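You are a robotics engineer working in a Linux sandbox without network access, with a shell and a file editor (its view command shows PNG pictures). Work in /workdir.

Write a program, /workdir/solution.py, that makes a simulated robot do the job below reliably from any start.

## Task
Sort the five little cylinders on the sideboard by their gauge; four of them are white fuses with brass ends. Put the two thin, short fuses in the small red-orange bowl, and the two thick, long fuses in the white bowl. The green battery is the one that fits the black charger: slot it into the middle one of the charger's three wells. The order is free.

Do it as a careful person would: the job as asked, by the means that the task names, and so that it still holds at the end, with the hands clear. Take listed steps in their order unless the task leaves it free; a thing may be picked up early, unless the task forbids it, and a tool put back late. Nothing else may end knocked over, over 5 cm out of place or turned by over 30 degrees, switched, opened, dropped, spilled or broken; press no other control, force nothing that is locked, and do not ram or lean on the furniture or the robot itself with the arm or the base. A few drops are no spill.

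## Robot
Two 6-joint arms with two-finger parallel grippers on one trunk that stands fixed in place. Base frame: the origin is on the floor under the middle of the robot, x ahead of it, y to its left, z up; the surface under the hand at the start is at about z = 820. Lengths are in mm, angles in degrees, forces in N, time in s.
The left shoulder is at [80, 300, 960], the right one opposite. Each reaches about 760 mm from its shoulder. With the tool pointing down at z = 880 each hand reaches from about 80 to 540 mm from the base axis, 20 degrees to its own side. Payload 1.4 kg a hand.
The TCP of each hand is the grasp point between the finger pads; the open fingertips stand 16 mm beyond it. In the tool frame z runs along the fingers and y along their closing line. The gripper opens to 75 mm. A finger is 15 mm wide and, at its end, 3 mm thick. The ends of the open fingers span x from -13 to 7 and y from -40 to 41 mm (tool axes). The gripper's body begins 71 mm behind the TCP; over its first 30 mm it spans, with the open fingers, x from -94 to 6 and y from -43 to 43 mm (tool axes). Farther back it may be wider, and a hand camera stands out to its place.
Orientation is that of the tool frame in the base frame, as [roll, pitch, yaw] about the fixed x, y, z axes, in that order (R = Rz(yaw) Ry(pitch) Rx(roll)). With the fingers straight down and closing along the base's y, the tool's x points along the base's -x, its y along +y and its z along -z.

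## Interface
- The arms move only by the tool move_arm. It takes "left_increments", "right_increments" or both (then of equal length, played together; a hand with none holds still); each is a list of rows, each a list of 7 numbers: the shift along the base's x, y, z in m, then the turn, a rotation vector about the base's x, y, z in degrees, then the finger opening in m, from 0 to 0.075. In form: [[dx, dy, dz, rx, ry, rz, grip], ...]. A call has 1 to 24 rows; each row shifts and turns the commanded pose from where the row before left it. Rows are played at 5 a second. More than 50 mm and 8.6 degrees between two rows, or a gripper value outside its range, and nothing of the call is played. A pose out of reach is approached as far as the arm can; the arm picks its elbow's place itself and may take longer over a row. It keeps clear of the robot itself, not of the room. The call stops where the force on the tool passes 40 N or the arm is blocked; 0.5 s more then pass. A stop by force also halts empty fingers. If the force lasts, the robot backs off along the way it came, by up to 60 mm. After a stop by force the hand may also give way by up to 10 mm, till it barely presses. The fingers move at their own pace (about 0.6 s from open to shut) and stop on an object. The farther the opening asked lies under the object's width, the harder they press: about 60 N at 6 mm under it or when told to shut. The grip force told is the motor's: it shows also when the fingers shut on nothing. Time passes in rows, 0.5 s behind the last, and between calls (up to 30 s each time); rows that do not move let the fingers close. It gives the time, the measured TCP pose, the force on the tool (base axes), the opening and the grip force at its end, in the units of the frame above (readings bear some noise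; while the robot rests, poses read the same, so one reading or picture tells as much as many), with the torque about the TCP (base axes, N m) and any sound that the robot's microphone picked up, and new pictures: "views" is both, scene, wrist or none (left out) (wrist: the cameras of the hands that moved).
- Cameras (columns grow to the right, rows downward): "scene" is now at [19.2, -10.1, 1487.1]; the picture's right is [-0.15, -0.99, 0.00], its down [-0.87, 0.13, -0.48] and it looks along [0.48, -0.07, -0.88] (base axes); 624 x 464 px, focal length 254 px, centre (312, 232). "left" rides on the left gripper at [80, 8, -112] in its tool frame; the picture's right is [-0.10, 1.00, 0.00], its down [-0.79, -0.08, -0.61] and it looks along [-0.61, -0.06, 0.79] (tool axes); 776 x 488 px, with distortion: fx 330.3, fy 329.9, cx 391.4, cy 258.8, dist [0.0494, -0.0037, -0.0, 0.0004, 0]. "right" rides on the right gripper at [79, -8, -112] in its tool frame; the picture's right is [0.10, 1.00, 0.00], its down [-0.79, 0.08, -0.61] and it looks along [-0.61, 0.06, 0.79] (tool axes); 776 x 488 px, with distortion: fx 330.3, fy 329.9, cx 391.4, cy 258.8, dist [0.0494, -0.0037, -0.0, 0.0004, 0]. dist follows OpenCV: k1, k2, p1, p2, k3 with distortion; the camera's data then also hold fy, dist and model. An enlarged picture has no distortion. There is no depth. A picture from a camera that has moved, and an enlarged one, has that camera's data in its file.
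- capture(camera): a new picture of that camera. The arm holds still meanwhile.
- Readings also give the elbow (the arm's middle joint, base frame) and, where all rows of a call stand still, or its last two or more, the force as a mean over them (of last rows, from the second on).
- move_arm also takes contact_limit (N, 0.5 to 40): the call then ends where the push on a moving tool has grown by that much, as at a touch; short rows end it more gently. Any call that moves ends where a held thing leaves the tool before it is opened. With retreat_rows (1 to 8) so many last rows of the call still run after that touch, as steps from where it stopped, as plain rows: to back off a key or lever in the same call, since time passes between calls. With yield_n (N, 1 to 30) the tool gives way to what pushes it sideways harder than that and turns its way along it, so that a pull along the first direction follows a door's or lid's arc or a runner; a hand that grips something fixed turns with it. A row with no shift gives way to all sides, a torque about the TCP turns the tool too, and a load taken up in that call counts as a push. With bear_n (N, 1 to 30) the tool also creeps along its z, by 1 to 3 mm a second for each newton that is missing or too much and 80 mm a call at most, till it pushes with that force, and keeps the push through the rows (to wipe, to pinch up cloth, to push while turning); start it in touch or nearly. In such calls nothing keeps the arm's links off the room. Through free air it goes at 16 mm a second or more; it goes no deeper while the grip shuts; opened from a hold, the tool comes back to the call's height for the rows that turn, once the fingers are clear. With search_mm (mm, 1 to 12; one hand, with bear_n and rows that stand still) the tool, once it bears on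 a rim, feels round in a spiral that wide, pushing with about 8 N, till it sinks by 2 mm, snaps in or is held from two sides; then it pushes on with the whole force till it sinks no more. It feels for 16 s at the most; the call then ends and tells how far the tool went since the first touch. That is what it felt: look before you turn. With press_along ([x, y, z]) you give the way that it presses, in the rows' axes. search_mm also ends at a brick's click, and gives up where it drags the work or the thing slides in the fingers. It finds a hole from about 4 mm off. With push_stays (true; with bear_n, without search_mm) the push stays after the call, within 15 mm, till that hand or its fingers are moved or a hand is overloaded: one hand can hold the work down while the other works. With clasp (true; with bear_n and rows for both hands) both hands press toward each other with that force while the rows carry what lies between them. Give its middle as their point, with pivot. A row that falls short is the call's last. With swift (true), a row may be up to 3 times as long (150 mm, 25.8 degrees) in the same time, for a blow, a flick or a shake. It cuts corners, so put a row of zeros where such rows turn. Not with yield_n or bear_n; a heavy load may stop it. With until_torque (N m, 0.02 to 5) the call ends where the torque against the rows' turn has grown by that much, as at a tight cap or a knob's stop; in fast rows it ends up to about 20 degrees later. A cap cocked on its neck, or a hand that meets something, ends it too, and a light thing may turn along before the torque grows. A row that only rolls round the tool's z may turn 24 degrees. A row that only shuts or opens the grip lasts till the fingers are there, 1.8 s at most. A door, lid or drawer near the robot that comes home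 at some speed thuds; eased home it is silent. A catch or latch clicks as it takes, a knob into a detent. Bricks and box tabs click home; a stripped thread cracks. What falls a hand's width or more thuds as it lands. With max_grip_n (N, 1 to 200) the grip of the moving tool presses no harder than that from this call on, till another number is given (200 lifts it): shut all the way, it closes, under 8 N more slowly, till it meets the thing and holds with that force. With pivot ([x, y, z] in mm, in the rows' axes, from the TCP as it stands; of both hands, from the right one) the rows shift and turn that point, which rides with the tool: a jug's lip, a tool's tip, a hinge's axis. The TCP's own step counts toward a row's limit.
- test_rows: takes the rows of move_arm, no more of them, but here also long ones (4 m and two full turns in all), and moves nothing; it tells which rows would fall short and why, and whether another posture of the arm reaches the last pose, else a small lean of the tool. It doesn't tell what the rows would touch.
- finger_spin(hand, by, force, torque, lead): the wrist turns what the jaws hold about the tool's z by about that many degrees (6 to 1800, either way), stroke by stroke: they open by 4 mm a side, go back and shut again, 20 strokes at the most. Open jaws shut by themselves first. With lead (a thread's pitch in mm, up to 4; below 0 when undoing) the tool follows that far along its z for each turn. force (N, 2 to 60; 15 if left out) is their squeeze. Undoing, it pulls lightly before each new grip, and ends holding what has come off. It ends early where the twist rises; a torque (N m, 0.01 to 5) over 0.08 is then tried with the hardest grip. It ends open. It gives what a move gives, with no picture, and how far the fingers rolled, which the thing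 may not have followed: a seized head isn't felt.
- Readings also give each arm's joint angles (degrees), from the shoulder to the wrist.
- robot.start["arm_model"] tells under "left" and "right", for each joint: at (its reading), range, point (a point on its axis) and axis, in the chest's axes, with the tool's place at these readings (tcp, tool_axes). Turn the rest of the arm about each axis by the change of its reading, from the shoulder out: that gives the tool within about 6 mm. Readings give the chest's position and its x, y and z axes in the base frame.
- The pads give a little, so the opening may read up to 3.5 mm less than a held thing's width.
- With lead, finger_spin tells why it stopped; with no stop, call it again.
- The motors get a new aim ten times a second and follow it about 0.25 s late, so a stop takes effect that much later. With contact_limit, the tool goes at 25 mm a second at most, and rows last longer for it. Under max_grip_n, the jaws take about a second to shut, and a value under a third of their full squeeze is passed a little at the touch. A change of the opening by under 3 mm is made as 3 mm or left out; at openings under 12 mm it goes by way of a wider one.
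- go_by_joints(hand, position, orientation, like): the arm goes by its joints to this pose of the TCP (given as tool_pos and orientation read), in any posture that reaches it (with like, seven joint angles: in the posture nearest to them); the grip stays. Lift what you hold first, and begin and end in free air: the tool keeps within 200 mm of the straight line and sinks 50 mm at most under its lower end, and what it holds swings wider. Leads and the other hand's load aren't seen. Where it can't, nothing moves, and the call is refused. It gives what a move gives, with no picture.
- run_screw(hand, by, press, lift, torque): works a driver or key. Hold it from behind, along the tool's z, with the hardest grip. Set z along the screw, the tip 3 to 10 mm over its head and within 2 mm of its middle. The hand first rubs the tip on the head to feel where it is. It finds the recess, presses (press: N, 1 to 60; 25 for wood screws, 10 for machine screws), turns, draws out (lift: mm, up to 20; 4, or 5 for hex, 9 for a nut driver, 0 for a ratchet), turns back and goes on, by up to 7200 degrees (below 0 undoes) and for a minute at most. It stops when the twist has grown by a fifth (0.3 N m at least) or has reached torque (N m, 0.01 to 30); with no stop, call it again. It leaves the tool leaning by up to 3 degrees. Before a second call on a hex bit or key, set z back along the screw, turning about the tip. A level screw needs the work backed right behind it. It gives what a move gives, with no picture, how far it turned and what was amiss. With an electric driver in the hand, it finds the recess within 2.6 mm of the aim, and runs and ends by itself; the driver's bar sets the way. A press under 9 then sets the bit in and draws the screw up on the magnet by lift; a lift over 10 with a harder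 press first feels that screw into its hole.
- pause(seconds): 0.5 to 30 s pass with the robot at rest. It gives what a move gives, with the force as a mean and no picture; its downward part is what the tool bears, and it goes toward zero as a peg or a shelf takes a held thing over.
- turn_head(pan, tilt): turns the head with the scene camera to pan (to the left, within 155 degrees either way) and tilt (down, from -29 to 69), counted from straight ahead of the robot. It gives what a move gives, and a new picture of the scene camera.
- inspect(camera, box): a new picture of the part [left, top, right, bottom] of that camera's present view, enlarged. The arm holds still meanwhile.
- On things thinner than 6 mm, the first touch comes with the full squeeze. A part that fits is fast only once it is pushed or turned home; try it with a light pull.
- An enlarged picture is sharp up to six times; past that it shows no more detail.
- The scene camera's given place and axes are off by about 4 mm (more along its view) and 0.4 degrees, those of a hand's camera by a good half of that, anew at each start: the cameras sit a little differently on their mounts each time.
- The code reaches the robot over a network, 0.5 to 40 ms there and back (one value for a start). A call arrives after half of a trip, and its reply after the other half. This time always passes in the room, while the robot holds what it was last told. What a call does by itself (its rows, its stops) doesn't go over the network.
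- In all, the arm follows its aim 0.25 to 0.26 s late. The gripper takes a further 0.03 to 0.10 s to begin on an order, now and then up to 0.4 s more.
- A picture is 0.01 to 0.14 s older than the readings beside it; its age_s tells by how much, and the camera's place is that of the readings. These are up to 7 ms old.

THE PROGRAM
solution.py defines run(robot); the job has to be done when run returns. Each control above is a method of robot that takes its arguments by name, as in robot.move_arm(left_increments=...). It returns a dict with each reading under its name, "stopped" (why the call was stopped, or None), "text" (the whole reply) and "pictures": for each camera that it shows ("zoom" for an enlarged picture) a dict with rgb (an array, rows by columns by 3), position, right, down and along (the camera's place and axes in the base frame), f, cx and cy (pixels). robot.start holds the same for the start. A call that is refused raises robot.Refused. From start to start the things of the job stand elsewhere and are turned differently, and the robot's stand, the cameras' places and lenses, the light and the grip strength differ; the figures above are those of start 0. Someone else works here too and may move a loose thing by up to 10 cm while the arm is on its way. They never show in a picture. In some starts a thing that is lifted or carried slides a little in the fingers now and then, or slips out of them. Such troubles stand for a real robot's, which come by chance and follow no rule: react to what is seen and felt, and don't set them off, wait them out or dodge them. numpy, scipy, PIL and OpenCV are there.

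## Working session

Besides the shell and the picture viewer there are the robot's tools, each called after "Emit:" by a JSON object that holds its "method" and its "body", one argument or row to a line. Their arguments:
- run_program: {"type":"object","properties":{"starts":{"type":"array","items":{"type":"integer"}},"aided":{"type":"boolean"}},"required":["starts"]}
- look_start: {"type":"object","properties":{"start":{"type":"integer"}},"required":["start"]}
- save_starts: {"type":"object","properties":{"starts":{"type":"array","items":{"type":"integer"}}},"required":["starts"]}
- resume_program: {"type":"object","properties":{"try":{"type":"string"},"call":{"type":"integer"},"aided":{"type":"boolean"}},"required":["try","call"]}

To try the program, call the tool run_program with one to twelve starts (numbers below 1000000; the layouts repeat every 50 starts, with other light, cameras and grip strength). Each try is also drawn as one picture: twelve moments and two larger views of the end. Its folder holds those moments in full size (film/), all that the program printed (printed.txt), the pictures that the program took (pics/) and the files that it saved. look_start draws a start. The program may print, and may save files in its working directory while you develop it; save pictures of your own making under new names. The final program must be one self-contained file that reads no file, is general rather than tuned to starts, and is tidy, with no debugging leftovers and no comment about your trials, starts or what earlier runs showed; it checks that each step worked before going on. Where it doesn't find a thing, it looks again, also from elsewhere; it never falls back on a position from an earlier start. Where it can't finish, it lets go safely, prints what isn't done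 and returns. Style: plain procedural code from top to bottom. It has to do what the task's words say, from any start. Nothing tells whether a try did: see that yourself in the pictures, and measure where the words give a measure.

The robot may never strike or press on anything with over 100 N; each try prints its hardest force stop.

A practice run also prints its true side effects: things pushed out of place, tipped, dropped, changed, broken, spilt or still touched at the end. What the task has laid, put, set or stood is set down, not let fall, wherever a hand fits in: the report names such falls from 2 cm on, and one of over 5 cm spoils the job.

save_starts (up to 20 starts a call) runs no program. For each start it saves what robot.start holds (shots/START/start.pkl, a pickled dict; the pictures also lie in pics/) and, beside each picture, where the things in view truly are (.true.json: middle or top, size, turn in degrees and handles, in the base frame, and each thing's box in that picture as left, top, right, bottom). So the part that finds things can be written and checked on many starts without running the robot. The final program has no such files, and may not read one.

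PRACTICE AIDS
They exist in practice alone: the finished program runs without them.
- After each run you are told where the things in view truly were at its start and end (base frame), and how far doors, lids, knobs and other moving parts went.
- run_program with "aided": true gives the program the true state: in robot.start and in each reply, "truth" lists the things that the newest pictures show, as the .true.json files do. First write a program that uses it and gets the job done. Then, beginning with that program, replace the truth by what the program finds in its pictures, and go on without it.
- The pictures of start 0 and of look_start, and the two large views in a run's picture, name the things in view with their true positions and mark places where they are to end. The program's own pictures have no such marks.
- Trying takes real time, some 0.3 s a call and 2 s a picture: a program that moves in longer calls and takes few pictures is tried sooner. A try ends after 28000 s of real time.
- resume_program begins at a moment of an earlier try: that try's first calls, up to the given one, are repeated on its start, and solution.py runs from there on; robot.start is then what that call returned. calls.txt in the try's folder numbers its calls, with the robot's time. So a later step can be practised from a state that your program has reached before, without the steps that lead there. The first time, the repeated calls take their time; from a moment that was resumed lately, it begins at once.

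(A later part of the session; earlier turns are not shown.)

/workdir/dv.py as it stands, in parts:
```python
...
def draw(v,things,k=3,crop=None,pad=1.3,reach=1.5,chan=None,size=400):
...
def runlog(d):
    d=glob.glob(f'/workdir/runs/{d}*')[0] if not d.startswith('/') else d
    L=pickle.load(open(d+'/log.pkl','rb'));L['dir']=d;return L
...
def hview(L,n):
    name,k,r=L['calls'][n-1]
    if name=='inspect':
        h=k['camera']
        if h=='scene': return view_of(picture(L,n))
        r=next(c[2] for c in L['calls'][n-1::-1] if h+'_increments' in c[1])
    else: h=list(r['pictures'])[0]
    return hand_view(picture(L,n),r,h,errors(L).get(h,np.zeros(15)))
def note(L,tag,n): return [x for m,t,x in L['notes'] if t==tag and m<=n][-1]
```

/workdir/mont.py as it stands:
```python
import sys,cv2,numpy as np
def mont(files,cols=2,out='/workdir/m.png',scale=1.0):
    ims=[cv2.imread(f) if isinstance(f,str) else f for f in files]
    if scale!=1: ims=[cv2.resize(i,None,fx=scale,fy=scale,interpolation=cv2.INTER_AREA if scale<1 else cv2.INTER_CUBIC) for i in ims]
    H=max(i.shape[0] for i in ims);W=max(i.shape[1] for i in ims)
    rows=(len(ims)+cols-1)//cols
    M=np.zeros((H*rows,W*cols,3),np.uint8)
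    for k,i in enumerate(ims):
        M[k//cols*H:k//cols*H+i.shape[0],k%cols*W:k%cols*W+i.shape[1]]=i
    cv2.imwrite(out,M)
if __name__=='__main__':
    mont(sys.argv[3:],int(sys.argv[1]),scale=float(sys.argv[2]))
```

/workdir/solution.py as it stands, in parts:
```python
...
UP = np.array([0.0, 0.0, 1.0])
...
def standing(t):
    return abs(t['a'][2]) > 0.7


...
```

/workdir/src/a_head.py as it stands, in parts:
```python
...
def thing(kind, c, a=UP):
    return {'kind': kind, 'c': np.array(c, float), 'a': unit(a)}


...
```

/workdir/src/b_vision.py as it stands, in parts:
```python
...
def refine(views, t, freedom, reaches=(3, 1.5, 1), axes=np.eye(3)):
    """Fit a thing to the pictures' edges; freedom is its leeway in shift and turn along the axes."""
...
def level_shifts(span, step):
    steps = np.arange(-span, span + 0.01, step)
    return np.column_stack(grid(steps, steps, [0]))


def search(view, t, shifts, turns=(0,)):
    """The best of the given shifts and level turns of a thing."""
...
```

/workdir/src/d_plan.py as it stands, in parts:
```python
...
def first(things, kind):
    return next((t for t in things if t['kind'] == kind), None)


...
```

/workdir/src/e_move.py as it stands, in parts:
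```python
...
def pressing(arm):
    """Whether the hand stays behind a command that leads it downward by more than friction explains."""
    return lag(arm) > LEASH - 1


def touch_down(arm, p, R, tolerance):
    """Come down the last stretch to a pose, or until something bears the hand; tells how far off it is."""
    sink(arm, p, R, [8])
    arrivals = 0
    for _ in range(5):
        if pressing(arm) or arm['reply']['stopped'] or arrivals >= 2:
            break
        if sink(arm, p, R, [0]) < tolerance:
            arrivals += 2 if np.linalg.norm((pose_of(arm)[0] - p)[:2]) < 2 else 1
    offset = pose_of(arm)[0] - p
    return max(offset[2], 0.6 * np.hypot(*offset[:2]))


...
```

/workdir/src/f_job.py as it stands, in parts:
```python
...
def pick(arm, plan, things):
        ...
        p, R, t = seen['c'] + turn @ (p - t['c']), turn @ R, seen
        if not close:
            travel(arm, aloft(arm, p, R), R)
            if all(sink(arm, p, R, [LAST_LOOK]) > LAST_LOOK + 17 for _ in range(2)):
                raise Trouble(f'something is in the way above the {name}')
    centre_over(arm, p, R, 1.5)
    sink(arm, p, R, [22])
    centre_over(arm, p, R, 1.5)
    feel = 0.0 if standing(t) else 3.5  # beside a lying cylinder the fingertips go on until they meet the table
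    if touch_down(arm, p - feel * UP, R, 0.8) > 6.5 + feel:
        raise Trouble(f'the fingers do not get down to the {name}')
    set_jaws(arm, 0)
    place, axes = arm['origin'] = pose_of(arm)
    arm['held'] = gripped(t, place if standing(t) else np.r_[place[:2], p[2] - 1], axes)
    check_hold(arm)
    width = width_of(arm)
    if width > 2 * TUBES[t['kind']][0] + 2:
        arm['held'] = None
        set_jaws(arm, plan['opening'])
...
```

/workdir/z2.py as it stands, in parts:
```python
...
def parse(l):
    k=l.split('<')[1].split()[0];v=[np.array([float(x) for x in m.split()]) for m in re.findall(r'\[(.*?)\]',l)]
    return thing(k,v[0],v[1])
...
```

```bash
cd /workdir && cat > z4.py <<'E'
import glob,re,numpy as np
Z=[]
for d in sorted(glob.glob('runs/0[12][0-9]_start*/out.txt')):
    if int(d[5:8])<15: continue
    out=open(d).read().split('\n')
    for i,l in enumerate(out):
        if 'STOP' in l and 'force' in l: print(d[5:-8],l[:4],out[i+1][5:60],'|',out[i+2][5:70])
        if ' pick <th' in l and 'sink' in out[i-1]:
            v=[float(x) for x in re.findall(r'\[(.*?)\]',out[i-1])[0].split()]
            Z.append((v[2],np.hypot(v[0],v[1]),d[5:-8],l[:4]))
z=np.array([x[0] for x in Z]);print(len(z),np.percentile(z,[0,5,25,50,75,90,95,99,100]).round(1));print(sorted(Z)[-6:])
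E
python3 z4.py
```

```text
016_start59 198  ! TROUBLE in pick the thick fuse is slipping toward the | set_down <thick [553.4 -231.3 832.2] [-1.00 0.06 0.00] > [0.77 -0
022_start101 211  sink (8) [1.4 -0.21 8.7] [0.01 -0.44 -0.13] lead [0.00  |  STOP stopped in row 6 (right hand): the held thing left the tool
168 [-3.4 -1.9  0.3  1.4  2.7  3.9  5.2  6.9  8.8]
[(5.8, np.float64(0.044721359549995794), '021_start41', '210 '), (5.8, np.float64(0.5103920062069938), '021_start41', '176 '), (6.9, np.float64(1.6101242188104619), '022_start105', '148 '), (6.9, np.float64(2.1633307652783937), '022_start127', '142 '), (7.0, np.float64(4.464302857109943), '022_start105', '210 '), (8.8, np.float64(2.7715699522112014), '022_start105', '178 ')]
```

```bash
cd /workdir && grep -E "calibrate|fit_error" runs/022_start105/out.txt | cut -c1-170;  sed -n '/^16[5-9]  find_again/,/^178  pick/p' runs/022_start105/out.txt | cut -c1-130 | tail -12; sed -n '/^19[0-9] /p' runs/016_start59/out.txt | cut -c1-130 | tail -9
```

```text
 21  fit_error [1.5 0.9 1.0 0.7 0.8 0.4]
 23  fit_error [1.7 0.8 1.1 0.7 1.1 0.4 1.7]
 23  fit_error [1.7 0.8 1.1 0.7 1.1 0.4 1.7]
 23  calibrate left [-0.1 0.1 0.2 -1.7 -1.9 0.4 -10.9 6.1 3.2 2.2 -0.3 -1.3 0.1 0.2 0.0]
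 38  fit_error [0.5 0.7 1.5 0.7 0.5 0.7]
 40  fit_error [0.6 0.7 1.7 0.7 0.6 0.7 1.0]
 40  fit_error [0.6 0.7 1.7 0.7 0.6 0.7 1.0]
 40  fit_error [0.7 0.7 0.9 0.6 0.7 0.9]
 40  calibrate right [0.8 -1.2 -0.2 -1.5 1.7 -4.1 -12.2 -0.1 -5.8 3.2 0.6 -0.9 -0.1 0.2 -0.1]
167  find_again <thin [544.9 61.2 826.7] [-0.76 -0.65 -0.00] 0.84> d [1.3 4.8 -0.30]
169  sink (38.00) [-0.69 1.2 38.4] [-0.07 0.24 0.23] lead [0.82 0.03 -8.2] F [2.8 0.70 2.1]
170  find_again <thin [546.4 63.4 827.0] [-0.76 -0.65 -0.00] 0.74> d [1.5 2.3 0.34]
170  centre_over [-0.95 0.01 38.1] [-0.13 0.32 0.54]
171  sink (22) [-3.6 -1.3 11.8] [-0.33 0.91 0.25] lead [4.7 1.4 2.0] F [0.40 0.90 0.40]
172  centre_over [-0.08 0.15 13.4] [0.07 -0.04 -0.00]
173  sink (8) [2.4 1.6 14.0] [0.53 -0.70 -0.11] lead [2.2 -0.43 -5.4] F [-0.20 0.30 0.90]
174  sink (0) [2.3 1.6 8.4] [0.52 -0.82 -0.07] lead [-0.37 -2.1 -13.6] F [-10.9 -7.8 0.70]
175  sink (0) [2.6 0.96 8.8] [0.35 -0.58 -0.17] lead [-3.2 -3.2 -22.3] F [2.2 0.60 5.2]
178  pick <thin [5.0 -0.00 8.9] [0.81 0.00 -0.58] > 12.50
193  sink (22) [0.26 0.36 24.1] [-0.13 0.16 0.20] lead [-2.3 -0.47 -4.6] F [0.30 0.50 2.0]
193  centre_over [0.26 0.36 24.1] [-0.13 0.16 0.20]
194  sink (8) [-0.27 0.79 8.1] [0.24 -0.26 0.15] lead [-1.9 -1.3 -4.8] F [0.40 0.90 2.4]
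195  sink (0) [0.35 0.30 4.7] [0.28 -0.47 0.04] lead [-2.2 -1.5 -9.7] F [-3.9 -0.10 6.4]
196  sink (0) [0.17 0.57 3.9] [0.15 -0.46 -0.02] lead [-2.2 -2.1 -13.7] F [-7.3 -1.1 6.4]
197  sink (0) [0.25 0.20 3.6] [0.08 -0.34 0.22] lead [-2.3 -2.2 -17.5] F [-11.4 -0.60 7.0]
198   STOP stopped in row 1 (right hand): the force on the tool passed its limit at 40 N (the readings are from after the stop); t
199 !! TROUBLE in pick the thick fuse is slipping toward the fingertips
199 >set_down <thick [553.4 -231.3 832.2] [-1.00 0.06 0.00] > [0.77 -0.09 -0.63]
```

```bash
cd /workdir && python3 - <<'E'
def sub(p,a,b):
    s=open(p).read();assert s.count(a)==1,(p,a);open(p,'w').write(s.replace(a,b))
sub('src/e_move.py','''    arrivals = 0
    for _ in range(5):
        if pressing(arm) or arm['reply']['stopped'] or arrivals >= 2:
            break
''','''    arrivals = stops = 0
    for _ in range(5):
        stops += bool(arm['reply']['stopped'])  # the joints' friction alone can cause one
        if pressing(arm) or max(arrivals, stops) >= 2:
            break
''')
sub('src/f_job.py','''    feel = 0.0 if standing(t) else 3.5  # beside a lying cylinder the fingertips go on until they meet the table
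    if touch_down(arm, p - feel * UP, R, 0.8) > 6.5 + feel:
''','''    feel, leeway = (0.0, 6.5) if standing(t) else (3.5, 11.5)  # beside a lying one the fingertips feel for the table
    if touch_down(arm, p - feel * UP, R, 0.8) > leeway:
''')
E
./mk.sh && python3 -c "
import ast;ast.parse(open('solution.py').read())" && awk 'length>120' src/*.py | head
```

```text
1674 solution.py
```

Emit:
{"method": "run_program", "body": {
  "starts": [154,155,151,103,115,110,107,116]
}}

```text
start 154: the program ran to its end; ended at 392 s after 227 calls; force stops 0; side effects: none; picture: runs/023_start154/film.png
truly, at the start (base frame, mm): 30 A cartridge fuse middle [372.0, -3.0, 827.0], turned 176.0 degrees; salsa bowl middle [528.0, -206.0, 842.0], turned 167.0 degrees; 30 A cartridge fuse middle [518.0, 145.0, 827.0], turned 156.0 degrees; 60 A cartridge fuse middle [528.0, -107.0, 830.0], turned 99.0 degrees; soup bowl middle [415.0, 291.0, 852.0], turned 149.0 degrees; 60 A cartridge fuse middle [481.0, 13.0, 830.0], turned 64.0 degrees; rechargeable battery middle [409.0, -192.0, 845.0], turned -145.0 degrees; charger well 2 top [600.0, 20.0, 832.0], turned -90.0 degrees; vaporiser switch middle [574.0, 240.0, 832.0], slid to -0.0 (shut 0.0, open 8.0); mosquito vaporiser middle [630.0, 240.0, 835.0], turned -90.0 degrees; key card middle [440.0, 530.0, 821.0], turned 102.0 degrees; sideboard top drawer middle [487.0, 417.0, 652.0], slid to 0.0 (shut 0.0, open 312.0); router middle [680.0, -280.0, 905.0], turned -90.0 degrees; torch switch middle [606.0, 488.0, 866.0], slid to 0.0 (shut 0.0, open 14.0); router switch middle [677.0, -330.0, 869.0], slid to 14.0 (shut 0.0, open 14.0); games drawer middle [496.0, -90.0, 713.0], slid to 0.0 (shut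 0.0, open 312.0)
truly, at the end (base frame, mm): 30 A cartridge fuse middle [527.0, -215.0, 834.0], turned 98.0 degrees; salsa bowl middle [528.0, -206.0, 842.0], turned 167.0 degrees; 30 A cartridge fuse middle [524.0, -198.0, 834.0], turned 98.0 degrees; 60 A cartridge fuse middle [465.0, 307.0, 844.0], turned 90.0 degrees; soup bowl middle [467.0, 325.0, 852.0], turned 150.0 degrees; 60 A cartridge fuse middle [466.0, 326.0, 839.0], turned 90.0 degrees; rechargeable battery middle [601.0, 21.0, 857.0], turned -117.0 degrees; charger well 2 top [600.0, 20.0, 832.0], turned -90.0 degrees; safe key 1 middle [459.0, -576.0, 970.0], slid to -0.0 (shut 0.0, open 2.0); safe key 4 middle [459.0, -576.0, 938.0], slid to -0.0 (shut 0.0, open 2.0); key card middle [440.0, 530.0, 821.0], turned 102.0 degrees; safe key 7 middle [459.0, -576.0, 906.0], slid to -0.0 (shut 0.0, open 2.0); safe key 2 middle [459.0, -610.0, 970.0], slid to -0.0 (shut 0.0, open 2.0); safe key C middle [459.0, -576.0, 874.0], slid to -0.0 (shut 0.0, open 2.0); safe key 5 middle [459.0, -610.0, 938.0], slid to -0.0 (shut 0.0, open 2.0); safe key 8 middle [459.0, -610.0, 906.0], slid to -0.0 (shut 0.0, open 2.0)
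truly, parts that move: vaporiser switch slides from 0 (shut) to 8 (open) mm: -0 at the start, -0 to -0 on the way, -0 at the end; sideboard top drawer slides from 0 (shut) to 312 (open) mm: 0 at the start, 0 to 0 on the way, 0 at the end; torch switch slides from 0 (shut) to 14 (open) mm: 0 at the start, 0 to 0 on the way, 0 at the end; router switch slides from 0 (shut) to 14 (open) mm: 14 at the start, 14 to 14 on the way, 14 at the end; games drawer slides from 0 (shut) to 312 (open) mm: 0 at the start, 0 to 0 on the way, 0 at the end; charger switch slides from 0 (shut) to 14 (open) mm: 0 at the start, 0 to 0 on the way, 0 at the end; safe door turns from 0 (shut) to 100 (open) degrees: 0 at the start, 0 to 0 on the way, 0 at the end; bedding drawer slides from 0 (shut) to 312 (open) mm: 0 at the start, 0 to 0 on the way, 0 at the end
Done: both thin fuses in the red bowl.
Done: both thick fuses in the white bowl.
Done: the battery in the charger's middle well.

start 155: the program ran to its end; ended at 423 s after 243 calls; force stops 0; side effects: none; picture: runs/023_start155/film.png
truly, at the start (base frame, mm): 30 A cartridge fuse middle [514.0, -2.0, 827.0], turned 158.0 degrees; salsa bowl middle [537.0, -220.0, 842.0], turned 108.0 degrees; 30 A cartridge fuse middle [547.0, 58.0, 827.0], turned -49.0 degrees; 60 A cartridge fuse middle [678.0, -109.0, 830.0], turned 34.0 degrees; soup bowl middle [515.0, 336.0, 852.0], turned -168.0 degrees; 60 A cartridge fuse middle [496.0, 133.0, 830.0], turned 93.0 degrees; rechargeable battery middle [482.0, -111.0, 845.0], turned -115.0 degrees; charger well 2 top [700.0, 20.0, 832.0], turned -90.0 degrees; key card middle [540.0, 530.0, 821.0], turned 102.0 degrees; vaporiser switch middle [674.0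, 240.0, 832.0], slid to -0.0 (shut 0.0, open 8.0); sideboard top drawer middle [587.0, 417.0, 652.0], slid to 0.0 (shut 0.0, open 312.0); games drawer middle [596.0, -90.0, 713.0], slid to 0.0 (shut 0.0, open 312.0); mosquito vaporiser middle [730.0, 240.0, 835.0], turned -90.0 degrees; safe key 2 middle [559.0, -610.0, 970.0], slid to -0.0 (shut 0.0, open 2.0); torch switch middle [706.0, 488.0, 866.0], slid to 0.0 (shut 0.0, open 14.0); router middle [780.0, -280.0, 905.0], turned -90.0 degrees
truly, at the end (base frame, mm): 30 A cartridge fuse middle [536.0, -227.0, 834.0], turned 100.0 degrees; salsa bowl middle [537.0, -220.0, 842.0], turned 108.0 degrees; 30 A cartridge fuse middle [533.0, -207.0, 834.0], turned -74.0 degrees; 60 A cartridge fuse middle [510.0, 351.0, 843.0], turned 104.0 degrees; soup bowl middle [515.0, 336.0, 852.0], turned -168.0 degrees; 60 A cartridge fuse middle [514.0, 331.0, 840.0], turned 103.0 degrees; rechargeable battery middle [701.0, 22.0, 857.0], turned -96.0 degrees; charger well 2 top [701.0, 21.0, 832.0], turned -90.0 degrees; key card middle [540.0, 530.0, 821.0], turned 102.0 degrees; safe key 1 middle [559.0, -576.0, 970.0], slid to -0.0 (shut 0.0, open 2.0); safe key 4 middle [559.0, -576.0, 938.0], slid to -0.0 (shut 0.0, open 2.0); safe key 7 middle [559.0, -576.0, 906.0], slid to -0.0 (shut 0.0, open 2.0); safe key 2 middle [559.0, -610.0, 970.0], slid to -0.0 (shut 0.0, open 2.0); safe key C middle [559.0, -576.0, 874.0], slid to -0.0 (shut 0.0, open 2.0); safe key 5 middle [559.0, -610.0, 938.0], slid to -0.0 (shut 0.0, open 2.0); safe key 8 middle [559.0, -610.0, 906.0], slid to -0.0 (shut 0.0, open 2.0)
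truly, parts that move: vaporiser switch slides from 0 (shut) to 8 (open) mm: -0 at the start, -0 to -0 on the way, -0 at the end; sideboard top drawer slides from 0 (shut) to 312 (open) mm: 0 at the start, 0 to 0 on the way, 0 at the end; games drawer slides from 0 (shut) to 312 (open) mm: 0 at the start, 0 to 0 on the way, 0 at the end; safe key 2 slides from 0 (shut) to 2 (open) mm: -0 at the start, -0 to -0 on the way, -0 at the end; torch switch slides from 0 (shut) to 14 (open) mm: 0 at the start, 0 to 0 on the way, 0 at the end; safe door turns from 0 (shut) to 100 (open) degrees: 0 at the start, 0 to 0 on the way, 0 at the end; bedding drawer slides from 0 (shut) to 312 (open) mm: 0 at the start, 0 to 0 on the way, 0 at the end; charger switch slides from 0 (shut) to 14 (open) mm: 0 at the start, 0 to 0 on the way, 0 at the end
Done: both thin fuses in the red bowl.
Done: both thick fuses in the white bowl.
Done: the battery in the charger's middle well.

start 151: the program ran to its end; ended at 486 s after 280 calls; force stops 0; side effects: none; picture: runs/023_start151/film.png
truly, at the start (base frame, mm): 30 A cartridge fuse middle [520.0, -57.0, 827.0], turned 31.0 degrees; salsa bowl middle [547.0, -332.0, 842.0], turned -30.0 degrees; 30 A cartridge fuse middle [469.0, 91.0, 827.0], turned -157.0 degrees; 60 A cartridge fuse middle [632.0, -139.0, 830.0], turned -175.0 degrees; soup bowl middle [549.0, 256.0, 852.0], turned 24.0 degrees; 60 A cartridge fuse middle [608.0, 118.0, 830.0], turned 157.0 degrees; rechargeable battery middle [580.0, -66.0, 845.0], turned 171.0 degrees; charger well 2 top [700.0, -30.0, 832.0], turned -90.0 degrees; key card middle [540.0, 480.0, 821.0], turned 102.0 degrees; sideboard top drawer middle [587.0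, 367.0, 652.0], slid to 0.0 (shut 0.0, open 312.0); games drawer middle [596.0, -140.0, 713.0], slid to 0.0 (shut 0.0, open 312.0); mosquito vaporiser middle [730.0, 190.0, 835.0], turned -90.0 degrees; charger switch middle [662.0, -50.0, 863.0], slid to 0.0 (shut 0.0, open 14.0); router middle [780.0, -330.0, 905.0], turned -90.0 degrees; dynamo torch middle [747.0, 431.0, 840.0], turned -100.0 degrees; battery charger middle [690.0, -30.0, 838.0], turned -90.0 degrees
truly, at the end (base frame, mm): 30 A cartridge fuse middle [549.0, -318.0, 834.0], turned -96.0 degrees; salsa bowl middle [547.0, -332.0, 842.0], turned -30.0 degrees; 30 A cartridge fuse middle [545.0, -337.0, 834.0], turned 87.0 degrees; 60 A cartridge fuse middle [548.0, 275.0, 844.0], turned 84.0 degrees; soup bowl middle [549.0, 256.0, 852.0], turned 24.0 degrees; 60 A cartridge fuse middle [549.0, 252.0, 840.0], turned 89.0 degrees; rechargeable battery middle [700.0, -32.0, 857.0], turned 170.0 degrees; charger well 2 top [700.0, -30.0, 832.0], turned -90.0 degrees; key card middle [540.0, 480.0, 821.0], turned 102.0 degrees; safe key 1 middle [559.0, -626.0, 970.0], slid to -0.0 (shut 0.0, open 2.0); safe key 4 middle [559.0, -626.0, 938.0], slid to -0.0 (shut 0.0, open 2.0); safe key 7 middle [559.0, -626.0, 906.0], slid to -0.0 (shut 0.0, open 2.0); safe key C middle [559.0, -626.0, 874.0], slid to -0.0 (shut 0.0, open 2.0); safe key 2 middle [559.0, -660.0, 970.0], slid to -0.0 (shut 0.0, open 2.0); safe key 5 middle [559.0, -660.0, 938.0], slid to -0.0 (shut 0.0, open 2.0); safe key 8 middle [559.0, -660.0, 906.0], slid to -0.0 (shut 0.0, open 2.0)
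truly, parts that move: sideboard top drawer slides from 0 (shut) to 312 (open) mm: 0 at the start, 0 to 0 on the way, 0 at the end; games drawer slides from 0 (shut) to 312 (open) mm: 0 at the start, 0 to 0 on the way, 0 at the end; charger switch slides from 0 (shut) to 14 (open) mm: 0 at the start, 0 to 0 on the way, 0 at the end; safe door turns from 0 (shut) to 100 (open) degrees: 0 at the start, 0 to 0 on the way, 0 at the end; bedding drawer slides from 0 (shut) to 312 (open) mm: 0 at the start, 0 to 0 on the way, 0 at the end; vaporiser switch slides from 0 (shut) to 8 (open) mm: -0 at the start, -0 to -0 on the way, -0 at the end; safe key 1 slides from 0 (shut) to 2 (open) mm: -0 at the start, -0 to -0 on the way, -0 at the end; safe key 4 slides from 0 (shut) to 2 (open) mm: -0 at the start, -0 to -0 on the way, -0 at the end
Done: both thin fuses in the red bowl.
Done: both thick fuses in the white bowl.
Done: the battery in the charger's middle well.

start 103: the program ran to its end; ended at 576 s after 345 calls; force stops 0; side effects: none; picture: runs/023_start103/film.png
truly, at the start (base frame, mm): 30 A cartridge fuse middle [631.0, -281.0, 827.0], turned 90.0 degrees; salsa bowl middle [604.0, -436.0, 842.0], turned -159.0 degrees; 30 A cartridge fuse middle [600.0, -74.0, 827.0], turned -134.0 degrees; 60 A cartridge fuse middle [546.0, -198.0, 830.0], turned 4.0 degrees; soup bowl middle [561.0, 277.0, 852.0], turned -160.0 degrees; 60 A cartridge fuse middle [606.0, 90.0, 830.0], turned -107.0 degrees; rechargeable battery middle [583.0, -200.0, 845.0], turned -60.0 degrees; charger well 2 top [700.0, -80.0, 832.0], turned -90.0 degrees; key card middle [540.0, 430.0, 821.0], turned 102.0 degrees; games drawer middle [596.0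, -190.0, 713.0], slid to 0.0 (shut 0.0, open 312.0); sideboard top drawer middle [587.0, 317.0, 652.0], slid to 0.0 (shut 0.0, open 312.0); vaporiser switch middle [674.0, 140.0, 832.0], slid to -0.0 (shut 0.0, open 8.0); charger switch middle [662.0, -100.0, 863.0], slid to 0.0 (shut 0.0, open 14.0); dynamo torch middle [747.0, 381.0, 840.0], turned -100.0 degrees; battery charger middle [690.0, -80.0, 838.0], turned -90.0 degrees; mosquito vaporiser middle [730.0, 140.0, 835.0], turned -90.0 degrees
truly, at the end (base frame, mm): 30 A cartridge fuse middle [603.0, -449.0, 834.0], turned 80.0 degrees; salsa bowl middle [604.0, -436.0, 842.0], turned -159.0 degrees; 30 A cartridge fuse middle [608.0, -423.0, 834.0], turned -104.0 degrees; 60 A cartridge fuse middle [561.0, 296.0, 845.0], turned -96.0 degrees; soup bowl middle [561.0, 277.0, 852.0], turned -160.0 degrees; 60 A cartridge fuse middle [561.0, 272.0, 840.0], turned -90.0 degrees; rechargeable battery middle [699.0, -79.0, 857.0], turned -52.0 degrees; charger well 2 top [700.0, -80.0, 832.0], turned -90.0 degrees; key card middle [540.0, 430.0, 821.0], turned 102.0 degrees; safe key 1 middle [559.0, -676.0, 970.0], slid to -0.0 (shut 0.0, open 2.0); safe key 4 middle [559.0, -676.0, 938.0], slid to -0.0 (shut 0.0, open 2.0); safe key 7 middle [559.0, -676.0, 906.0], slid to -0.0 (shut 0.0, open 2.0); safe key C middle [559.0, -676.0, 874.0], slid to -0.0 (shut 0.0, open 2.0)
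truly, parts that move: games drawer slides from 0 (shut) to 312 (open) mm: 0 at the start, 0 to 0 on the way, 0 at the end; sideboard top drawer slides from 0 (shut) to 312 (open) mm: 0 at the start, 0 to 0 on the way, 0 at the end; vaporiser switch slides from 0 (shut) to 8 (open) mm: -0 at the start, -0 to -0 on the way, -0 at the end; charger switch slides from 0 (shut) to 14 (open) mm: 0 at the start, 0 to 0 on the way, 0 at the end; safe key 1 slides from 0 (shut) to 2 (open) mm: -0 at the start, -0 to -0 on the way, -0 at the end; safe key 2 slides from 0 (shut) to 2 (open) mm: -0 at the start, -0 to -0 on the way, -0 at the end; torch crank turns from 0 (shut) to 360 (open) degrees: -0 at the start, -0 to -0 on the way, -0 at the end; safe key 4 slides from 0 (shut) to 2 (open) mm: -0 at the start, -0 to -0 on the way, -0 at the end
Done: both thin fuses in the red bowl.
Done: both thick fuses in the white bowl.
Done: the battery in the charger's middle well.

start 115: the program ran to its end; ended at 457 s after 258 calls; force stops 0; side effects: none; picture: runs/023_start115/film.png
truly, at the start (base frame, mm): 30 A cartridge fuse middle [598.0, -262.0, 827.0], turned 177.0 degrees; salsa bowl middle [578.0, -386.0, 842.0], turned 33.0 degrees; 30 A cartridge fuse middle [552.0, -161.0, 827.0], turned -8.0 degrees; 60 A cartridge fuse middle [668.0, -187.0, 830.0], turned -90.0 degrees; soup bowl middle [563.0, 159.0, 852.0], turned 153.0 degrees; 60 A cartridge fuse middle [522.0, -70.0, 830.0], turned -152.0 degrees; rechargeable battery middle [467.0, -272.0, 845.0], turned -179.0 degrees; charger well 2 top [700.0, -80.0, 832.0], turned -90.0 degrees; key card middle [540.0, 430.0, 821.0], turned 102.0 degrees; games drawer middle [596.0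, -190.0, 713.0], slid to 0.0 (shut 0.0, open 312.0); sideboard top drawer middle [587.0, 317.0, 652.0], slid to 0.0 (shut 0.0, open 312.0); vaporiser switch middle [674.0, 140.0, 832.0], slid to -0.0 (shut 0.0, open 8.0); charger switch middle [662.0, -100.0, 863.0], slid to 0.0 (shut 0.0, open 14.0); dynamo torch middle [747.0, 381.0, 840.0], turned -100.0 degrees; battery charger middle [690.0, -80.0, 838.0], turned -90.0 degrees; mosquito vaporiser middle [730.0, 140.0, 835.0], turned -90.0 degrees
truly, at the end (base frame, mm): 30 A cartridge fuse middle [580.0, -374.0, 834.0], turned 80.0 degrees; salsa bowl middle [578.0, -386.0, 842.0], turned 33.0 degrees; 30 A cartridge fuse middle [575.0, -394.0, 834.0], turned -101.0 degrees; 60 A cartridge fuse middle [558.0, 145.0, 843.0], turned 74.0 degrees; soup bowl middle [563.0, 159.0, 852.0], turned 153.0 degrees; 60 A cartridge fuse middle [563.0, 164.0, 839.0], turned -107.0 degrees; rechargeable battery middle [699.0, -81.0, 857.0], turned 153.0 degrees; charger well 2 top [700.0, -80.0, 832.0], turned -90.0 degrees; key card middle [540.0, 430.0, 821.0], turned 102.0 degrees; safe key 1 middle [559.0, -676.0, 970.0], slid to -0.0 (shut 0.0, open 2.0); safe key 4 middle [559.0, -676.0, 938.0], slid to -0.0 (shut 0.0, open 2.0); safe key 7 middle [559.0, -676.0, 906.0], slid to -0.0 (shut 0.0, open 2.0)
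truly, parts that move: games drawer slides from 0 (shut) to 312 (open) mm: 0 at the start, 0 to 0 on the way, 0 at the end; sideboard top drawer slides from 0 (shut) to 312 (open) mm: 0 at the start, 0 to 0 on the way, 0 at the end; vaporiser switch slides from 0 (shut) to 8 (open) mm: -0 at the start, -0 to -0 on the way, -0 at the end; charger switch slides from 0 (shut) to 14 (open) mm: 0 at the start, 0 to 0 on the way, 0 at the end; safe key 7 slides from 0 (shut) to 2 (open) mm: -0 at the start, -0 to -0 on the way, -0 at the end; safe key C slides from 0 (shut) to 2 (open) mm: -0 at the start, -0 to -0 on the way, -0 at the end; safe key 1 slides from 0 (shut) to 2 (open) mm: -0 at the start, -0 to -0 on the way, -0 at the end; safe key 4 slides from 0 (shut) to 2 (open) mm: -0 at the start, -0 to -0 on the way, -0 at the end
Done: both thin fuses in the red bowl.
Done: both thick fuses in the white bowl.
Done: the battery in the charger's middle well.

start 110: the program ran to its end; ended at 667 s after 441 calls; force stops 0; side effects: none; picture: runs/023_start110/film.png
truly, at the start (base frame, mm): 30 A cartridge fuse middle [510.0, -32.0, 827.0], turned -82.0 degrees; salsa bowl middle [519.0, -246.0, 842.0], turned -8.0 degrees; 30 A cartridge fuse middle [651.0, 135.0, 827.0], turned -90.0 degrees; 60 A cartridge fuse middle [580.0, -6.0, 830.0], turned 31.0 degrees; soup bowl middle [558.0, 328.0, 852.0], turned 30.0 degrees; 60 A cartridge fuse middle [570.0, 82.0, 830.0], turned -100.0 degrees; rechargeable battery middle [501.0, 4.0, 845.0], turned -146.0 degrees; charger well 2 top [700.0, 20.0, 832.0], turned -90.0 degrees; key card middle [540.0, 530.0, 821.0], turned 102.0 degrees; vaporiser switch middle [674.0, 240.0,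 832.0], slid to -0.0 (shut 0.0, open 8.0); sideboard top drawer middle [587.0, 417.0, 652.0], slid to 0.0 (shut 0.0, open 312.0); safe key C middle [559.0, -576.0, 874.0], slid to -0.0 (shut 0.0, open 2.0); games drawer middle [596.0, -90.0, 713.0], slid to 0.0 (shut 0.0, open 312.0); mosquito vaporiser middle [730.0, 240.0, 835.0], turned -90.0 degrees; torch switch middle [706.0, 488.0, 866.0], slid to 0.0 (shut 0.0, open 14.0); router middle [780.0, -280.0, 905.0], turned -90.0 degrees
truly, at the end (base frame, mm): 30 A cartridge fuse middle [519.0, -235.0, 834.0], turned 97.0 degrees; salsa bowl middle [519.0, -246.0, 842.0], turned -8.0 degrees; 30 A cartridge fuse middle [516.0, -250.0, 834.0], turned -83.0 degrees; 60 A cartridge fuse middle [556.0, 313.0, 843.0], turned 89.0 degrees; soup bowl middle [558.0, 328.0, 852.0], turned 30.0 degrees; 60 A cartridge fuse middle [560.0, 333.0, 840.0], turned -91.0 degrees; rechargeable battery middle [700.0, 21.0, 857.0], turned -139.0 degrees; charger well 2 top [699.0, 20.0, 832.0], turned -90.0 degrees; safe key 1 middle [559.0, -576.0, 970.0], slid to -0.0 (shut 0.0, open 2.0); safe key 4 middle [559.0, -576.0, 938.0], slid to -0.0 (shut 0.0, open 2.0); key card middle [540.0, 530.0, 821.0], turned 102.0 degrees; safe key 7 middle [559.0, -576.0, 906.0], slid to -0.0 (shut 0.0, open 2.0); safe key 2 middle [559.0, -610.0, 970.0], slid to -0.0 (shut 0.0, open 2.0); safe key C middle [559.0, -576.0, 874.0], slid to -0.0 (shut 0.0, open 2.0); safe key 5 middle [559.0, -610.0, 938.0], slid to -0.0 (shut 0.0, open 2.0); safe key 8 middle [559.0, -610.0, 906.0], slid to -0.0 (shut 0.0, open 2.0)
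truly, parts that move: vaporiser switch slides from 0 (shut) to 8 (open) mm: -0 at the start, -0 to -0 on the way, -0 at the end; sideboard top drawer slides from 0 (shut) to 312 (open) mm: 0 at the start, 0 to 0 on the way, 0 at the end; safe key C slides from 0 (shut) to 2 (open) mm: -0 at the start, -0 to -0 on the way, -0 at the end; games drawer slides from 0 (shut) to 312 (open) mm: 0 at the start, 0 to 0 on the way, 0 at the end; torch switch slides from 0 (shut) to 14 (open) mm: 0 at the start, 0 to 0 on the way, 0 at the end; safe door turns from 0 (shut) to 100 (open) degrees: 0 at the start, 0 to 0 on the way, 0 at the end; charger switch slides from 0 (shut) to 14 (open) mm: 0 at the start, 0 to 0 on the way, 0 at the end; bedding drawer slides from 0 (shut) to 312 (open) mm: 0 at the start, 0 to 0 on the way, 0 at the end
Setback: the thin fuse is not where it was.
Done: both thin fuses in the red bowl.
Done: both thick fuses in the white bowl.
Done: the battery in the charger's middle well.

start 107: the program ran to its end; ended at 608 s after 381 calls; force stops 0; side effects: none; picture: runs/023_start107/film.png
truly, at the start (base frame, mm): 30 A cartridge fuse middle [580.0, -259.0, 827.0], turned -12.0 degrees; salsa bowl middle [481.0, -378.0, 842.0], turned -137.0 degrees; 30 A cartridge fuse middle [421.0, 44.0, 827.0], turned -23.0 degrees; 60 A cartridge fuse middle [557.0, -187.0, 830.0], turned -70.0 degrees; soup bowl middle [478.0, 201.0, 852.0], turned 48.0 degrees; 60 A cartridge fuse middle [517.0, -59.0, 830.0], turned 104.0 degrees; rechargeable battery middle [431.0, -151.0, 845.0], turned 30.0 degrees; charger well 2 top [650.0, -80.0, 832.0], turned -90.0 degrees; key card middle [490.0, 430.0, 821.0], turned 102.0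 degrees; games drawer middle [546.0, -190.0, 713.0], slid to 0.0 (shut 0.0, open 312.0); sideboard top drawer middle [537.0, 317.0, 652.0], slid to 0.0 (shut 0.0, open 312.0); vaporiser switch middle [624.0, 140.0, 832.0], slid to -0.0 (shut 0.0, open 8.0); charger switch middle [612.0, -100.0, 863.0], slid to 0.0 (shut 0.0, open 14.0); dynamo torch middle [697.0, 381.0, 840.0], turned -100.0 degrees; mosquito vaporiser middle [680.0, 140.0, 835.0], turned -90.0 degrees; battery charger middle [640.0, -80.0, 838.0], turned -90.0 degrees
truly, at the end (base frame, mm): 30 A cartridge fuse middle [483.0, -367.0, 834.0], turned -103.0 degrees; salsa bowl middle [481.0, -378.0, 842.0], turned -137.0 degrees; 30 A cartridge fuse middle [477.0, -385.0, 834.0], turned -105.0 degrees; 60 A cartridge fuse middle [471.0, 185.0, 842.0], turned -99.0 degrees; soup bowl middle [478.0, 201.0, 852.0], turned 48.0 degrees; 60 A cartridge fuse middle [477.0, 205.0, 839.0], turned 84.0 degrees; rechargeable battery middle [651.0, -79.0, 857.0], turned 48.0 degrees; charger well 2 top [650.0, -80.0, 832.0], turned -90.0 degrees; key card middle [490.0, 430.0, 821.0], turned 102.0 degrees; safe key 4 middle [509.0, -676.0, 938.0], slid to -0.0 (shut 0.0, open 2.0); safe key 7 middle [509.0, -676.0, 906.0], slid to -0.0 (shut 0.0, open 2.0); safe key C middle [509.0, -676.0, 874.0], slid to -0.0 (shut 0.0, open 2.0); safe key 8 middle [509.0, -710.0, 906.0], slid to -0.0 (shut 0.0, open 2.0); torch switch middle [656.0, 388.0, 866.0], slid to 0.0 (shut 0.0, open 14.0); safe key 0 middle [509.0, -710.0, 874.0], slid to -0.0 (shut 0.0, open 2.0)
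truly, parts that move: games drawer slides from 0 (shut) to 312 (open) mm: 0 at the start, 0 to 0 on the way, 0 at the end; sideboard top drawer slides from 0 (shut) to 312 (open) mm: 0 at the start, 0 to 0 on the way, 0 at the end; vaporiser switch slides from 0 (shut) to 8 (open) mm: -0 at the start, -0 to -0 on the way, -0 at the end; charger switch slides from 0 (shut) to 14 (open) mm: 0 at the start, 0 to 0 on the way, 0 at the end; torch switch slides from 0 (shut) to 14 (open) mm: 0 at the start, 0 to 0 on the way, 0 at the end; safe key 1 slides from 0 (shut) to 2 (open) mm: -0 at the start, -0 to -0 on the way, -0 at the end; safe key 4 slides from 0 (shut) to 2 (open) mm: -0 at the start, -0 to -0 on the way, -0 at the end; torch crank turns from 0 (shut) to 360 (open) degrees: -0 at the start, -0 to -0 on the way, -0 at the end
Setback: the thick fuse is not in the fingers.
Setback: the white bowl is not where it was.
Setback: the white bowl is not where it was.
Done: both thin fuses in the red bowl.
Done: both thick fuses in the white bowl.
Done: the battery in the charger's middle well.

start 116: the program ran to its end; ended at 439 s after 266 calls; force stops 0; side effects: none; picture: runs/023_start116/film.png
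truly, at the start (base frame, mm): 30 A cartridge fuse middle [593.0, -242.0, 827.0], turned 62.0 degrees; salsa bowl middle [474.0, -258.0, 842.0], turned -89.0 degrees; 30 A cartridge fuse middle [525.0, -26.0, 827.0], turned 35.0 degrees; 60 A cartridge fuse middle [620.0, -132.0, 830.0], turned 54.0 degrees; soup bowl middle [500.0, 226.0, 852.0], turned -117.0 degrees; 60 A cartridge fuse middle [519.0, 106.0, 830.0], turned 86.0 degrees; rechargeable battery middle [471.0, -163.0, 845.0], turned -92.0 degrees; charger well 2 top [650.0, -30.0, 832.0], turned -90.0 degrees; key card middle [490.0, 480.0, 821.0], turned 102.0 degrees; games drawer middle [546.0, -140.0, 713.0], slid to 0.0 (shut 0.0, open 312.0); sideboard top drawer middle [537.0, 367.0, 652.0], slid to 0.0 (shut 0.0, open 312.0); mosquito vaporiser middle [680.0, 190.0, 835.0], turned -90.0 degrees; router middle [730.0, -330.0, 905.0], turned -90.0 degrees; charger switch middle [612.0, -50.0, 863.0], slid to 0.0 (shut 0.0, open 14.0); battery charger middle [640.0, -30.0, 838.0], turned -90.0 degrees; torch crank middle [766.0, 418.0, 874.0], turned to -0.0 degrees (shut 0.0, open 360.0)
truly, at the end (base frame, mm): 30 A cartridge fuse middle [471.0, -268.0, 834.0], turned 95.0 degrees; salsa bowl middle [474.0, -258.0, 842.0], turned -89.0 degrees; 30 A cartridge fuse middle [471.0, -248.0, 834.0], turned 97.0 degrees; 60 A cartridge fuse middle [501.0, 242.0, 843.0], turned 85.0 degrees; soup bowl middle [500.0, 226.0, 852.0], turned -117.0 degrees; 60 A cartridge fuse middle [499.0, 222.0, 840.0], turned 85.0 degrees; rechargeable battery middle [651.0, -30.0, 857.0], turned -73.0 degrees; charger well 2 top [650.0, -30.0, 832.0], turned -90.0 degrees; key card middle [490.0, 480.0,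 821.0], turned 102.0 degrees; safe key 1 middle [509.0, -626.0, 970.0], slid to -0.0 (shut 0.0, open 2.0); safe key 4 middle [509.0, -626.0, 938.0], slid to -0.0 (shut 0.0, open 2.0); safe key 7 middle [509.0, -626.0, 906.0], slid to -0.0 (shut 0.0, open 2.0); safe key C middle [509.0, -626.0, 874.0], slid to -0.0 (shut 0.0, open 2.0); safe key 2 middle [509.0, -660.0, 970.0], slid to -0.0 (shut 0.0, open 2.0); safe key 5 middle [509.0, -660.0, 938.0], slid to -0.0 (shut 0.0, open 2.0); safe key 8 middle [509.0, -660.0, 906.0], slid to -0.0 (shut 0.0, open 2.0)
truly, parts that move: games drawer slides from 0 (shut) to 312 (open) mm: 0 at the start, 0 to 0 on the way, 0 at the end; sideboard top drawer slides from 0 (shut) to 312 (open) mm: 0 at the start, 0 to 0 on the way, 0 at the end; charger switch slides from 0 (shut) to 14 (open) mm: 0 at the start, 0 to 0 on the way, 0 at the end; torch crank turns from 0 (shut) to 360 (open) degrees: -0 at the start, -0 to -0 on the way, -0 at the end; safe door turns from 0 (shut) to 100 (open) degrees: 0 at the start, 0 to 0 on the way, 0 at the end; bedding drawer slides from 0 (shut) to 312 (open) mm: 0 at the start, 0 to 0 on the way, 0 at the end; torch switch slides from 0 (shut) to 14 (open) mm: 0 at the start, 0 to 0 on the way, 0 at the end; vaporiser switch slides from 0 (shut) to 8 (open) mm: -0 at the start, -0 to -0 on the way, -0 at the end
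Done: both thin fuses in the red bowl.
Done: both thick fuses in the white bowl.
Done: the battery in the charger's middle well.
```

```bash
cd /workdir && for s in 107 110 103; do echo == $s; grep -E "choose|TROUBLE|STOP|SOUND" runs/023_start$s/out.txt | sed -E 's/ p=\[[^]]*\]//; s/ held=<[^>]*>//' | cut -c1-200; done; grep -B7 -E "TROUBLE" runs/023_start107/out.txt | cut -c1-140
```

```text
== 107
 41  choose {hand=left thing=<battery [433.3 -155.0 845.0] [0.00 0.00 1.00] 0.89> opening=36.00 cost=2.62 pitch=60.00 put_cost=2.41 relay=None}
 96  choose {hand=right thing=<thin [424.2 41.2 827.0] [0.39 0.92 0.00] 0.94> opening=36.00 cost=1.71 pitch=10.00 put_cost=1.71 relay=None}
128  choose {hand=left thing=<thick [521.5 -63.0 830.2] [-0.97 -0.24 -0.00] 0.86> opening=42.50 cost=1.73 pitch=35.00 put_cost=0.00 relay=None}
145   STOP stopped in row 6 (left hand): the held thing left the tool; the commanded pose is now the measured one ()
145 !! TROUBLE in play the thick fuse is not in the fingers
151  choose {hand=right thing=<thin [584.5 -265.5 827.0] [0.21 0.98 -0.00] 1.00> opening=36.00 cost=4.13 pitch=30.00 put_cost=3.33 relay=None}
183  choose {hand=right thing=<thick [515.6 -58.4 830.2] [0.97 0.24 0.00] 0.83> opening=42.50 cost=5.82 pitch=45.00 put_cost=4.42 relay=None}
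200 !! TROUBLE in find_again the white bowl is not where it was
202 !! TROUBLE in find_again the white bowl is not where it was
215  choose {hand=right thing=<thick [561.4 -192.6 830.2] [-0.95 -0.33 -0.00] 0.94> opening=42.50 cost=5.82 pitch=45.00 put_cost=4.42 relay=None}
232 !! TROUBLE in find_again the white bowl is not where it was
234 !! TROUBLE in find_again the white bowl is not where it was
246  choose {hand=left thing=<thick [517.8 -53.9 830.2] [-0.97 -0.25 0.00] 0.85> opening=42.50 cost=8.83 pitch=45.00 put_cost=3.70 relay=None}
291  choose {hand=right thing=<thick [566.9 -191.9 830.3] [-0.94 -0.33 0.00] 0.96> opening=42.50 cost=9.68 pitch=15.00 relay=([464.0 0.00 820.0] -36.60)}
337  choose {hand=left thing=<thick [465.9 2.5 830.2] [-0.80 0.60 0.00] 0.83> opening=42.50 cost=2.18 pitch=10.00 put_cost=2.18 relay=None}
== 110
 52  choose {hand=left thing=<battery [502.6 5.4 845.0] [-0.00 -0.00 1.00] 0.75> opening=36.00 cost=2.54 pitch=60.00 put_cost=2.33 relay=None}
115  choose {hand=left thing=<thick [573.5 82.6 830.2] [0.99 -0.17 -0.00] 0.65> opening=42.50 cost=0.60 pitch=25.00 put_cost=0.00 relay=None}
164  choose {hand=left thing=<thin [653.5 135.4 827.0] [-1.00 0.01 0.00] 0.85> opening=36.00 cost=8.01 pitch=35.00 relay=([514.0 80.0 820.0] 39.93)}
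207  choose {hand=right thing=<thin [517.6 81.1 827.0] [-0.77 -0.64 0.00] 0.61> opening=36.00 cost=2.71 pitch=35.00 put_cost=1.71 relay=None}
257  choose {hand=right thing=<thin [505.4 -28.1 827.0] [0.99 0.14 -0.00] -0.19> opening=36.00 cost=3.74 pitch=20.00 put_cost=3.34 relay=None}
264 !! TROUBLE in find_again the thin fuse is not where it was
282  choose {hand=left thing=<thin [544.6 -95.2 827.0] [0.37 -0.93 -0.00] 0.71> opening=36.00 cost=9.39 pitch=40.00 relay=([514.0 -50.0 820.0] -1.16)}
333  choose {hand=left thing=<thick [582.7 -4.5 830.2] [0.52 -0.85 -0.00] 0.84> opening=42.50 cost=2.95 pitch=35.00 put_cost=1.95 relay=None}
391  choose {hand=right thing=<thin [513.9 -47.0 827.0] [1.00 -0.03 0.00] -0.10> opening=36.00 cost=3.73 pitch=20.00 put_cost=3.33 relay=None}
== 103
 42  choose {hand=right thing=<battery [585.2 -202.5 845.0] [-0.00 0.00 1.00] 0.88> opening=36.00 cost=2.54 pitch=60.00 put_cost=2.33 relay=None}
 98  choose {hand=left thing=<thick [608.6 89.3 830.3] [-0.96 0.29 0.00] 0.88> opening=42.50 cost=0.80 pitch=30.00 put_cost=0.00 relay=None}
133  choose {hand=right thing=<thin [635.6 -285.1 827.0] [-1.00 0.00 0.00] 0.89> opening=36.00 cost=2.51 pitch=30.00 put_cost=1.71 relay=None}
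164  choose {hand=right thing=<thick [549.2 -200.9 830.2] [-0.07 1.00 0.00] 0.88> opening=42.50 cost=7.66 pitch=25.00 relay=([512.0 0.00 820.0] -3.57)}
200  choose {hand=left thing=<thin [603.1 -75.3 827.0] [0.73 -0.69 -0.00] 0.88> opening=36.00 cost=8.21 pitch=45.00 relay=([512.0 -68.0 820.0] -2.83)}
255  choose {hand=left thing=<thick [506.5 11.8 830.2] [1.00 -0.06 -0.00] -0.38> opening=42.50 cost=2.66 pitch=20.00 put_cost=2.26 relay=None}
313  choose {hand=right thing=<thin [514.5 -73.0 827.0] [1.00 -0.05 -0.00] -0.10> opening=36.00 cost=4.14 pitch=30.00 put_cost=3.34 relay=None}
138  sink (22) [-0.39 1.1 19.6] [0.14 0.20 0.00] lead [5.2 0.44 2.4] F [-2.7 2.1 -0.20]
138  centre_over [-0.39 1.1 19.6] [0.14 0.20 0.00]
139  sink (8) [2.2 -2.0 19.2] [-0.58 -0.54 0.06] lead [3.2 2.3 -9.0] F [4.7 -4.6 2.1]
140  sink (0) [1.9 -0.90 3.4] [-0.26 -0.45 0.09] lead [1.3 3.2 -12.4] F [3.6 -5.0 4.8]
141  sink (0) [1.4 -1.3 3.2] [-0.23 -0.55 0.08] lead [-0.05 4.4 -15.7] F [3.0 -4.5 4.9]
142  sink (0) [1.5 -1.1 3.0] [-0.35 -0.69 0.06] lead [-1.5 5.5 -18.7] F [3.3 -5.4 5.8]
145   STOP stopped in row 6 (left hand): the held thing left the tool; the commanded pose is now the measured one ()
145 !! TROUBLE in play the thick fuse is not in the fingers
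--
192  sink (8) [0.54 -1.2 9.6] [0.17 -0.39 0.06] lead [0.71 -3.2 -6.9] F [1.5 1.00 2.8]
193  sink (0) [-0.81 0.08 4.4] [0.06 0.00 -0.01] lead [1.6 -3.3 -11.4] F [-8.5 -5.1 4.9]
194  sink (0) [-0.41 -0.71 4.0] [0.06 -0.01 -0.12] lead [2.0 -2.6 -15.4] F [-5.4 -3.2 6.8]
195  sink (0) [-0.61 -0.32 3.7] [0.06 -0.01 -0.12] lead [2.6 -2.2 -19.2] F [-7.5 -4.4 10.3]
198  pick <thick [3.7 -0.00 4.8] [0.69 0.00 -0.72] > 19.40
200 >find_in_hand <thick [3.7 -0.00 4.8] [0.69 0.00 -0.72] >
200  find_in_hand <thick [3.7 -0.00 4.8] [0.69 0.00 -0.72] >
200 !! TROUBLE in find_again the white bowl is not where it was
202 !! TROUBLE in find_again the white bowl is not where it was
--
224  sink (0) [-0.28 0.58 3.3] [0.14 -0.35 0.22] lead [1.0 -2.8 -10.4] F [-1.7 -0.40 2.0]
225  sink (0) [-0.20 -0.22 2.8] [0.21 -0.32 0.20] lead [1.3 -2.6 -13.3] F [-5.7 -1.00 6.4]
226  sink (0) [-0.01 -0.42 2.6] [0.24 -0.12 -0.04] lead [1.3 -2.2 -16.0] F [-9.4 -1.8 7.6]
227  sink (0) [-0.11 0.67 2.3] [0.06 0.05 0.13] lead [1.5 -2.8 -18.3] F [-11.0 -2.5 9.0]
230  pick <thick [4.3 0.00 4.2] [0.70 -0.00 -0.72] > 19.40
232 >find_in_hand <thick [4.3 0.00 4.2] [0.70 -0.00 -0.72] >
232  find_in_hand <thick [4.3 0.00 4.2] [0.70 -0.00 -0.72] >
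232 !! TROUBLE in find_again the white bowl is not where it was
234 !! TROUBLE in find_again the white bowl is not where it was
```

```bash
cd /workdir && cat > z1.py <<'E'
from dv import *
L=runlog('023_start107')
b=first(note(L,'survey',183)[0],'white')
ims=[]
for n in (200,202):
    v=hview(L,n);g=search(v,b,level_shifts(20,2.5));print(n,g['c'],g['score'])
    ims.append(draw(v,[g],k=0.62,reach=0))
mont(ims,2,out='/workdir/m0.png')
ims=[]
for d,n,k,c,a in (('023_start110',257,'thin',[505.4,-28.1,827],[.99,.14,0]),('023_start103',255,'thick',[506.5,11.8,830.2],[1,-.06,0]),('023_start103',313,'thin',[514.5,-73,827],[1,-.05,0])):
    L=runlog(d);m=[m for m,t,x in L['notes'] if t=='survey' and m<=n][-2]
    v=hview(L,m-1);t=thing(k,c,a);g=search(v,t,level_shifts(8,1),range(-8,9,4));g=refine([v],g,(10,10,.1,.1,.1,20),(4,2,1));print(d,m,g['c'],g['score'])
    ims+=[draw(v,[],crop=g,pad=1.5,reach=0,size=160),draw(v,[g],crop=g,pad=1.5,reach=0,size=160,chan='brass')]
mont(ims,6,out='/workdir/m1.png')
mont(['/workdir/m0.png'],1);A=cv2.imread('m0.png');B=cv2.imread('m1.png');cv2.imwrite('m.png',np.vstack([A[:,:960],B]))
E
python3 z1.py
```

```text
200 [478.9 183.7 820. ] 0.14867357802552084
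202 [488.9 211.2 820. ] 0.23271736551044925
023_start110 241 [512.7 -31.5 827. ] 0.41653286966433906
023_start103 236 [514.3   3.5 830.2] 0.5146793679119119
023_start103 288 [513.2 -76.8 827. ] 0.5221919088663642
```

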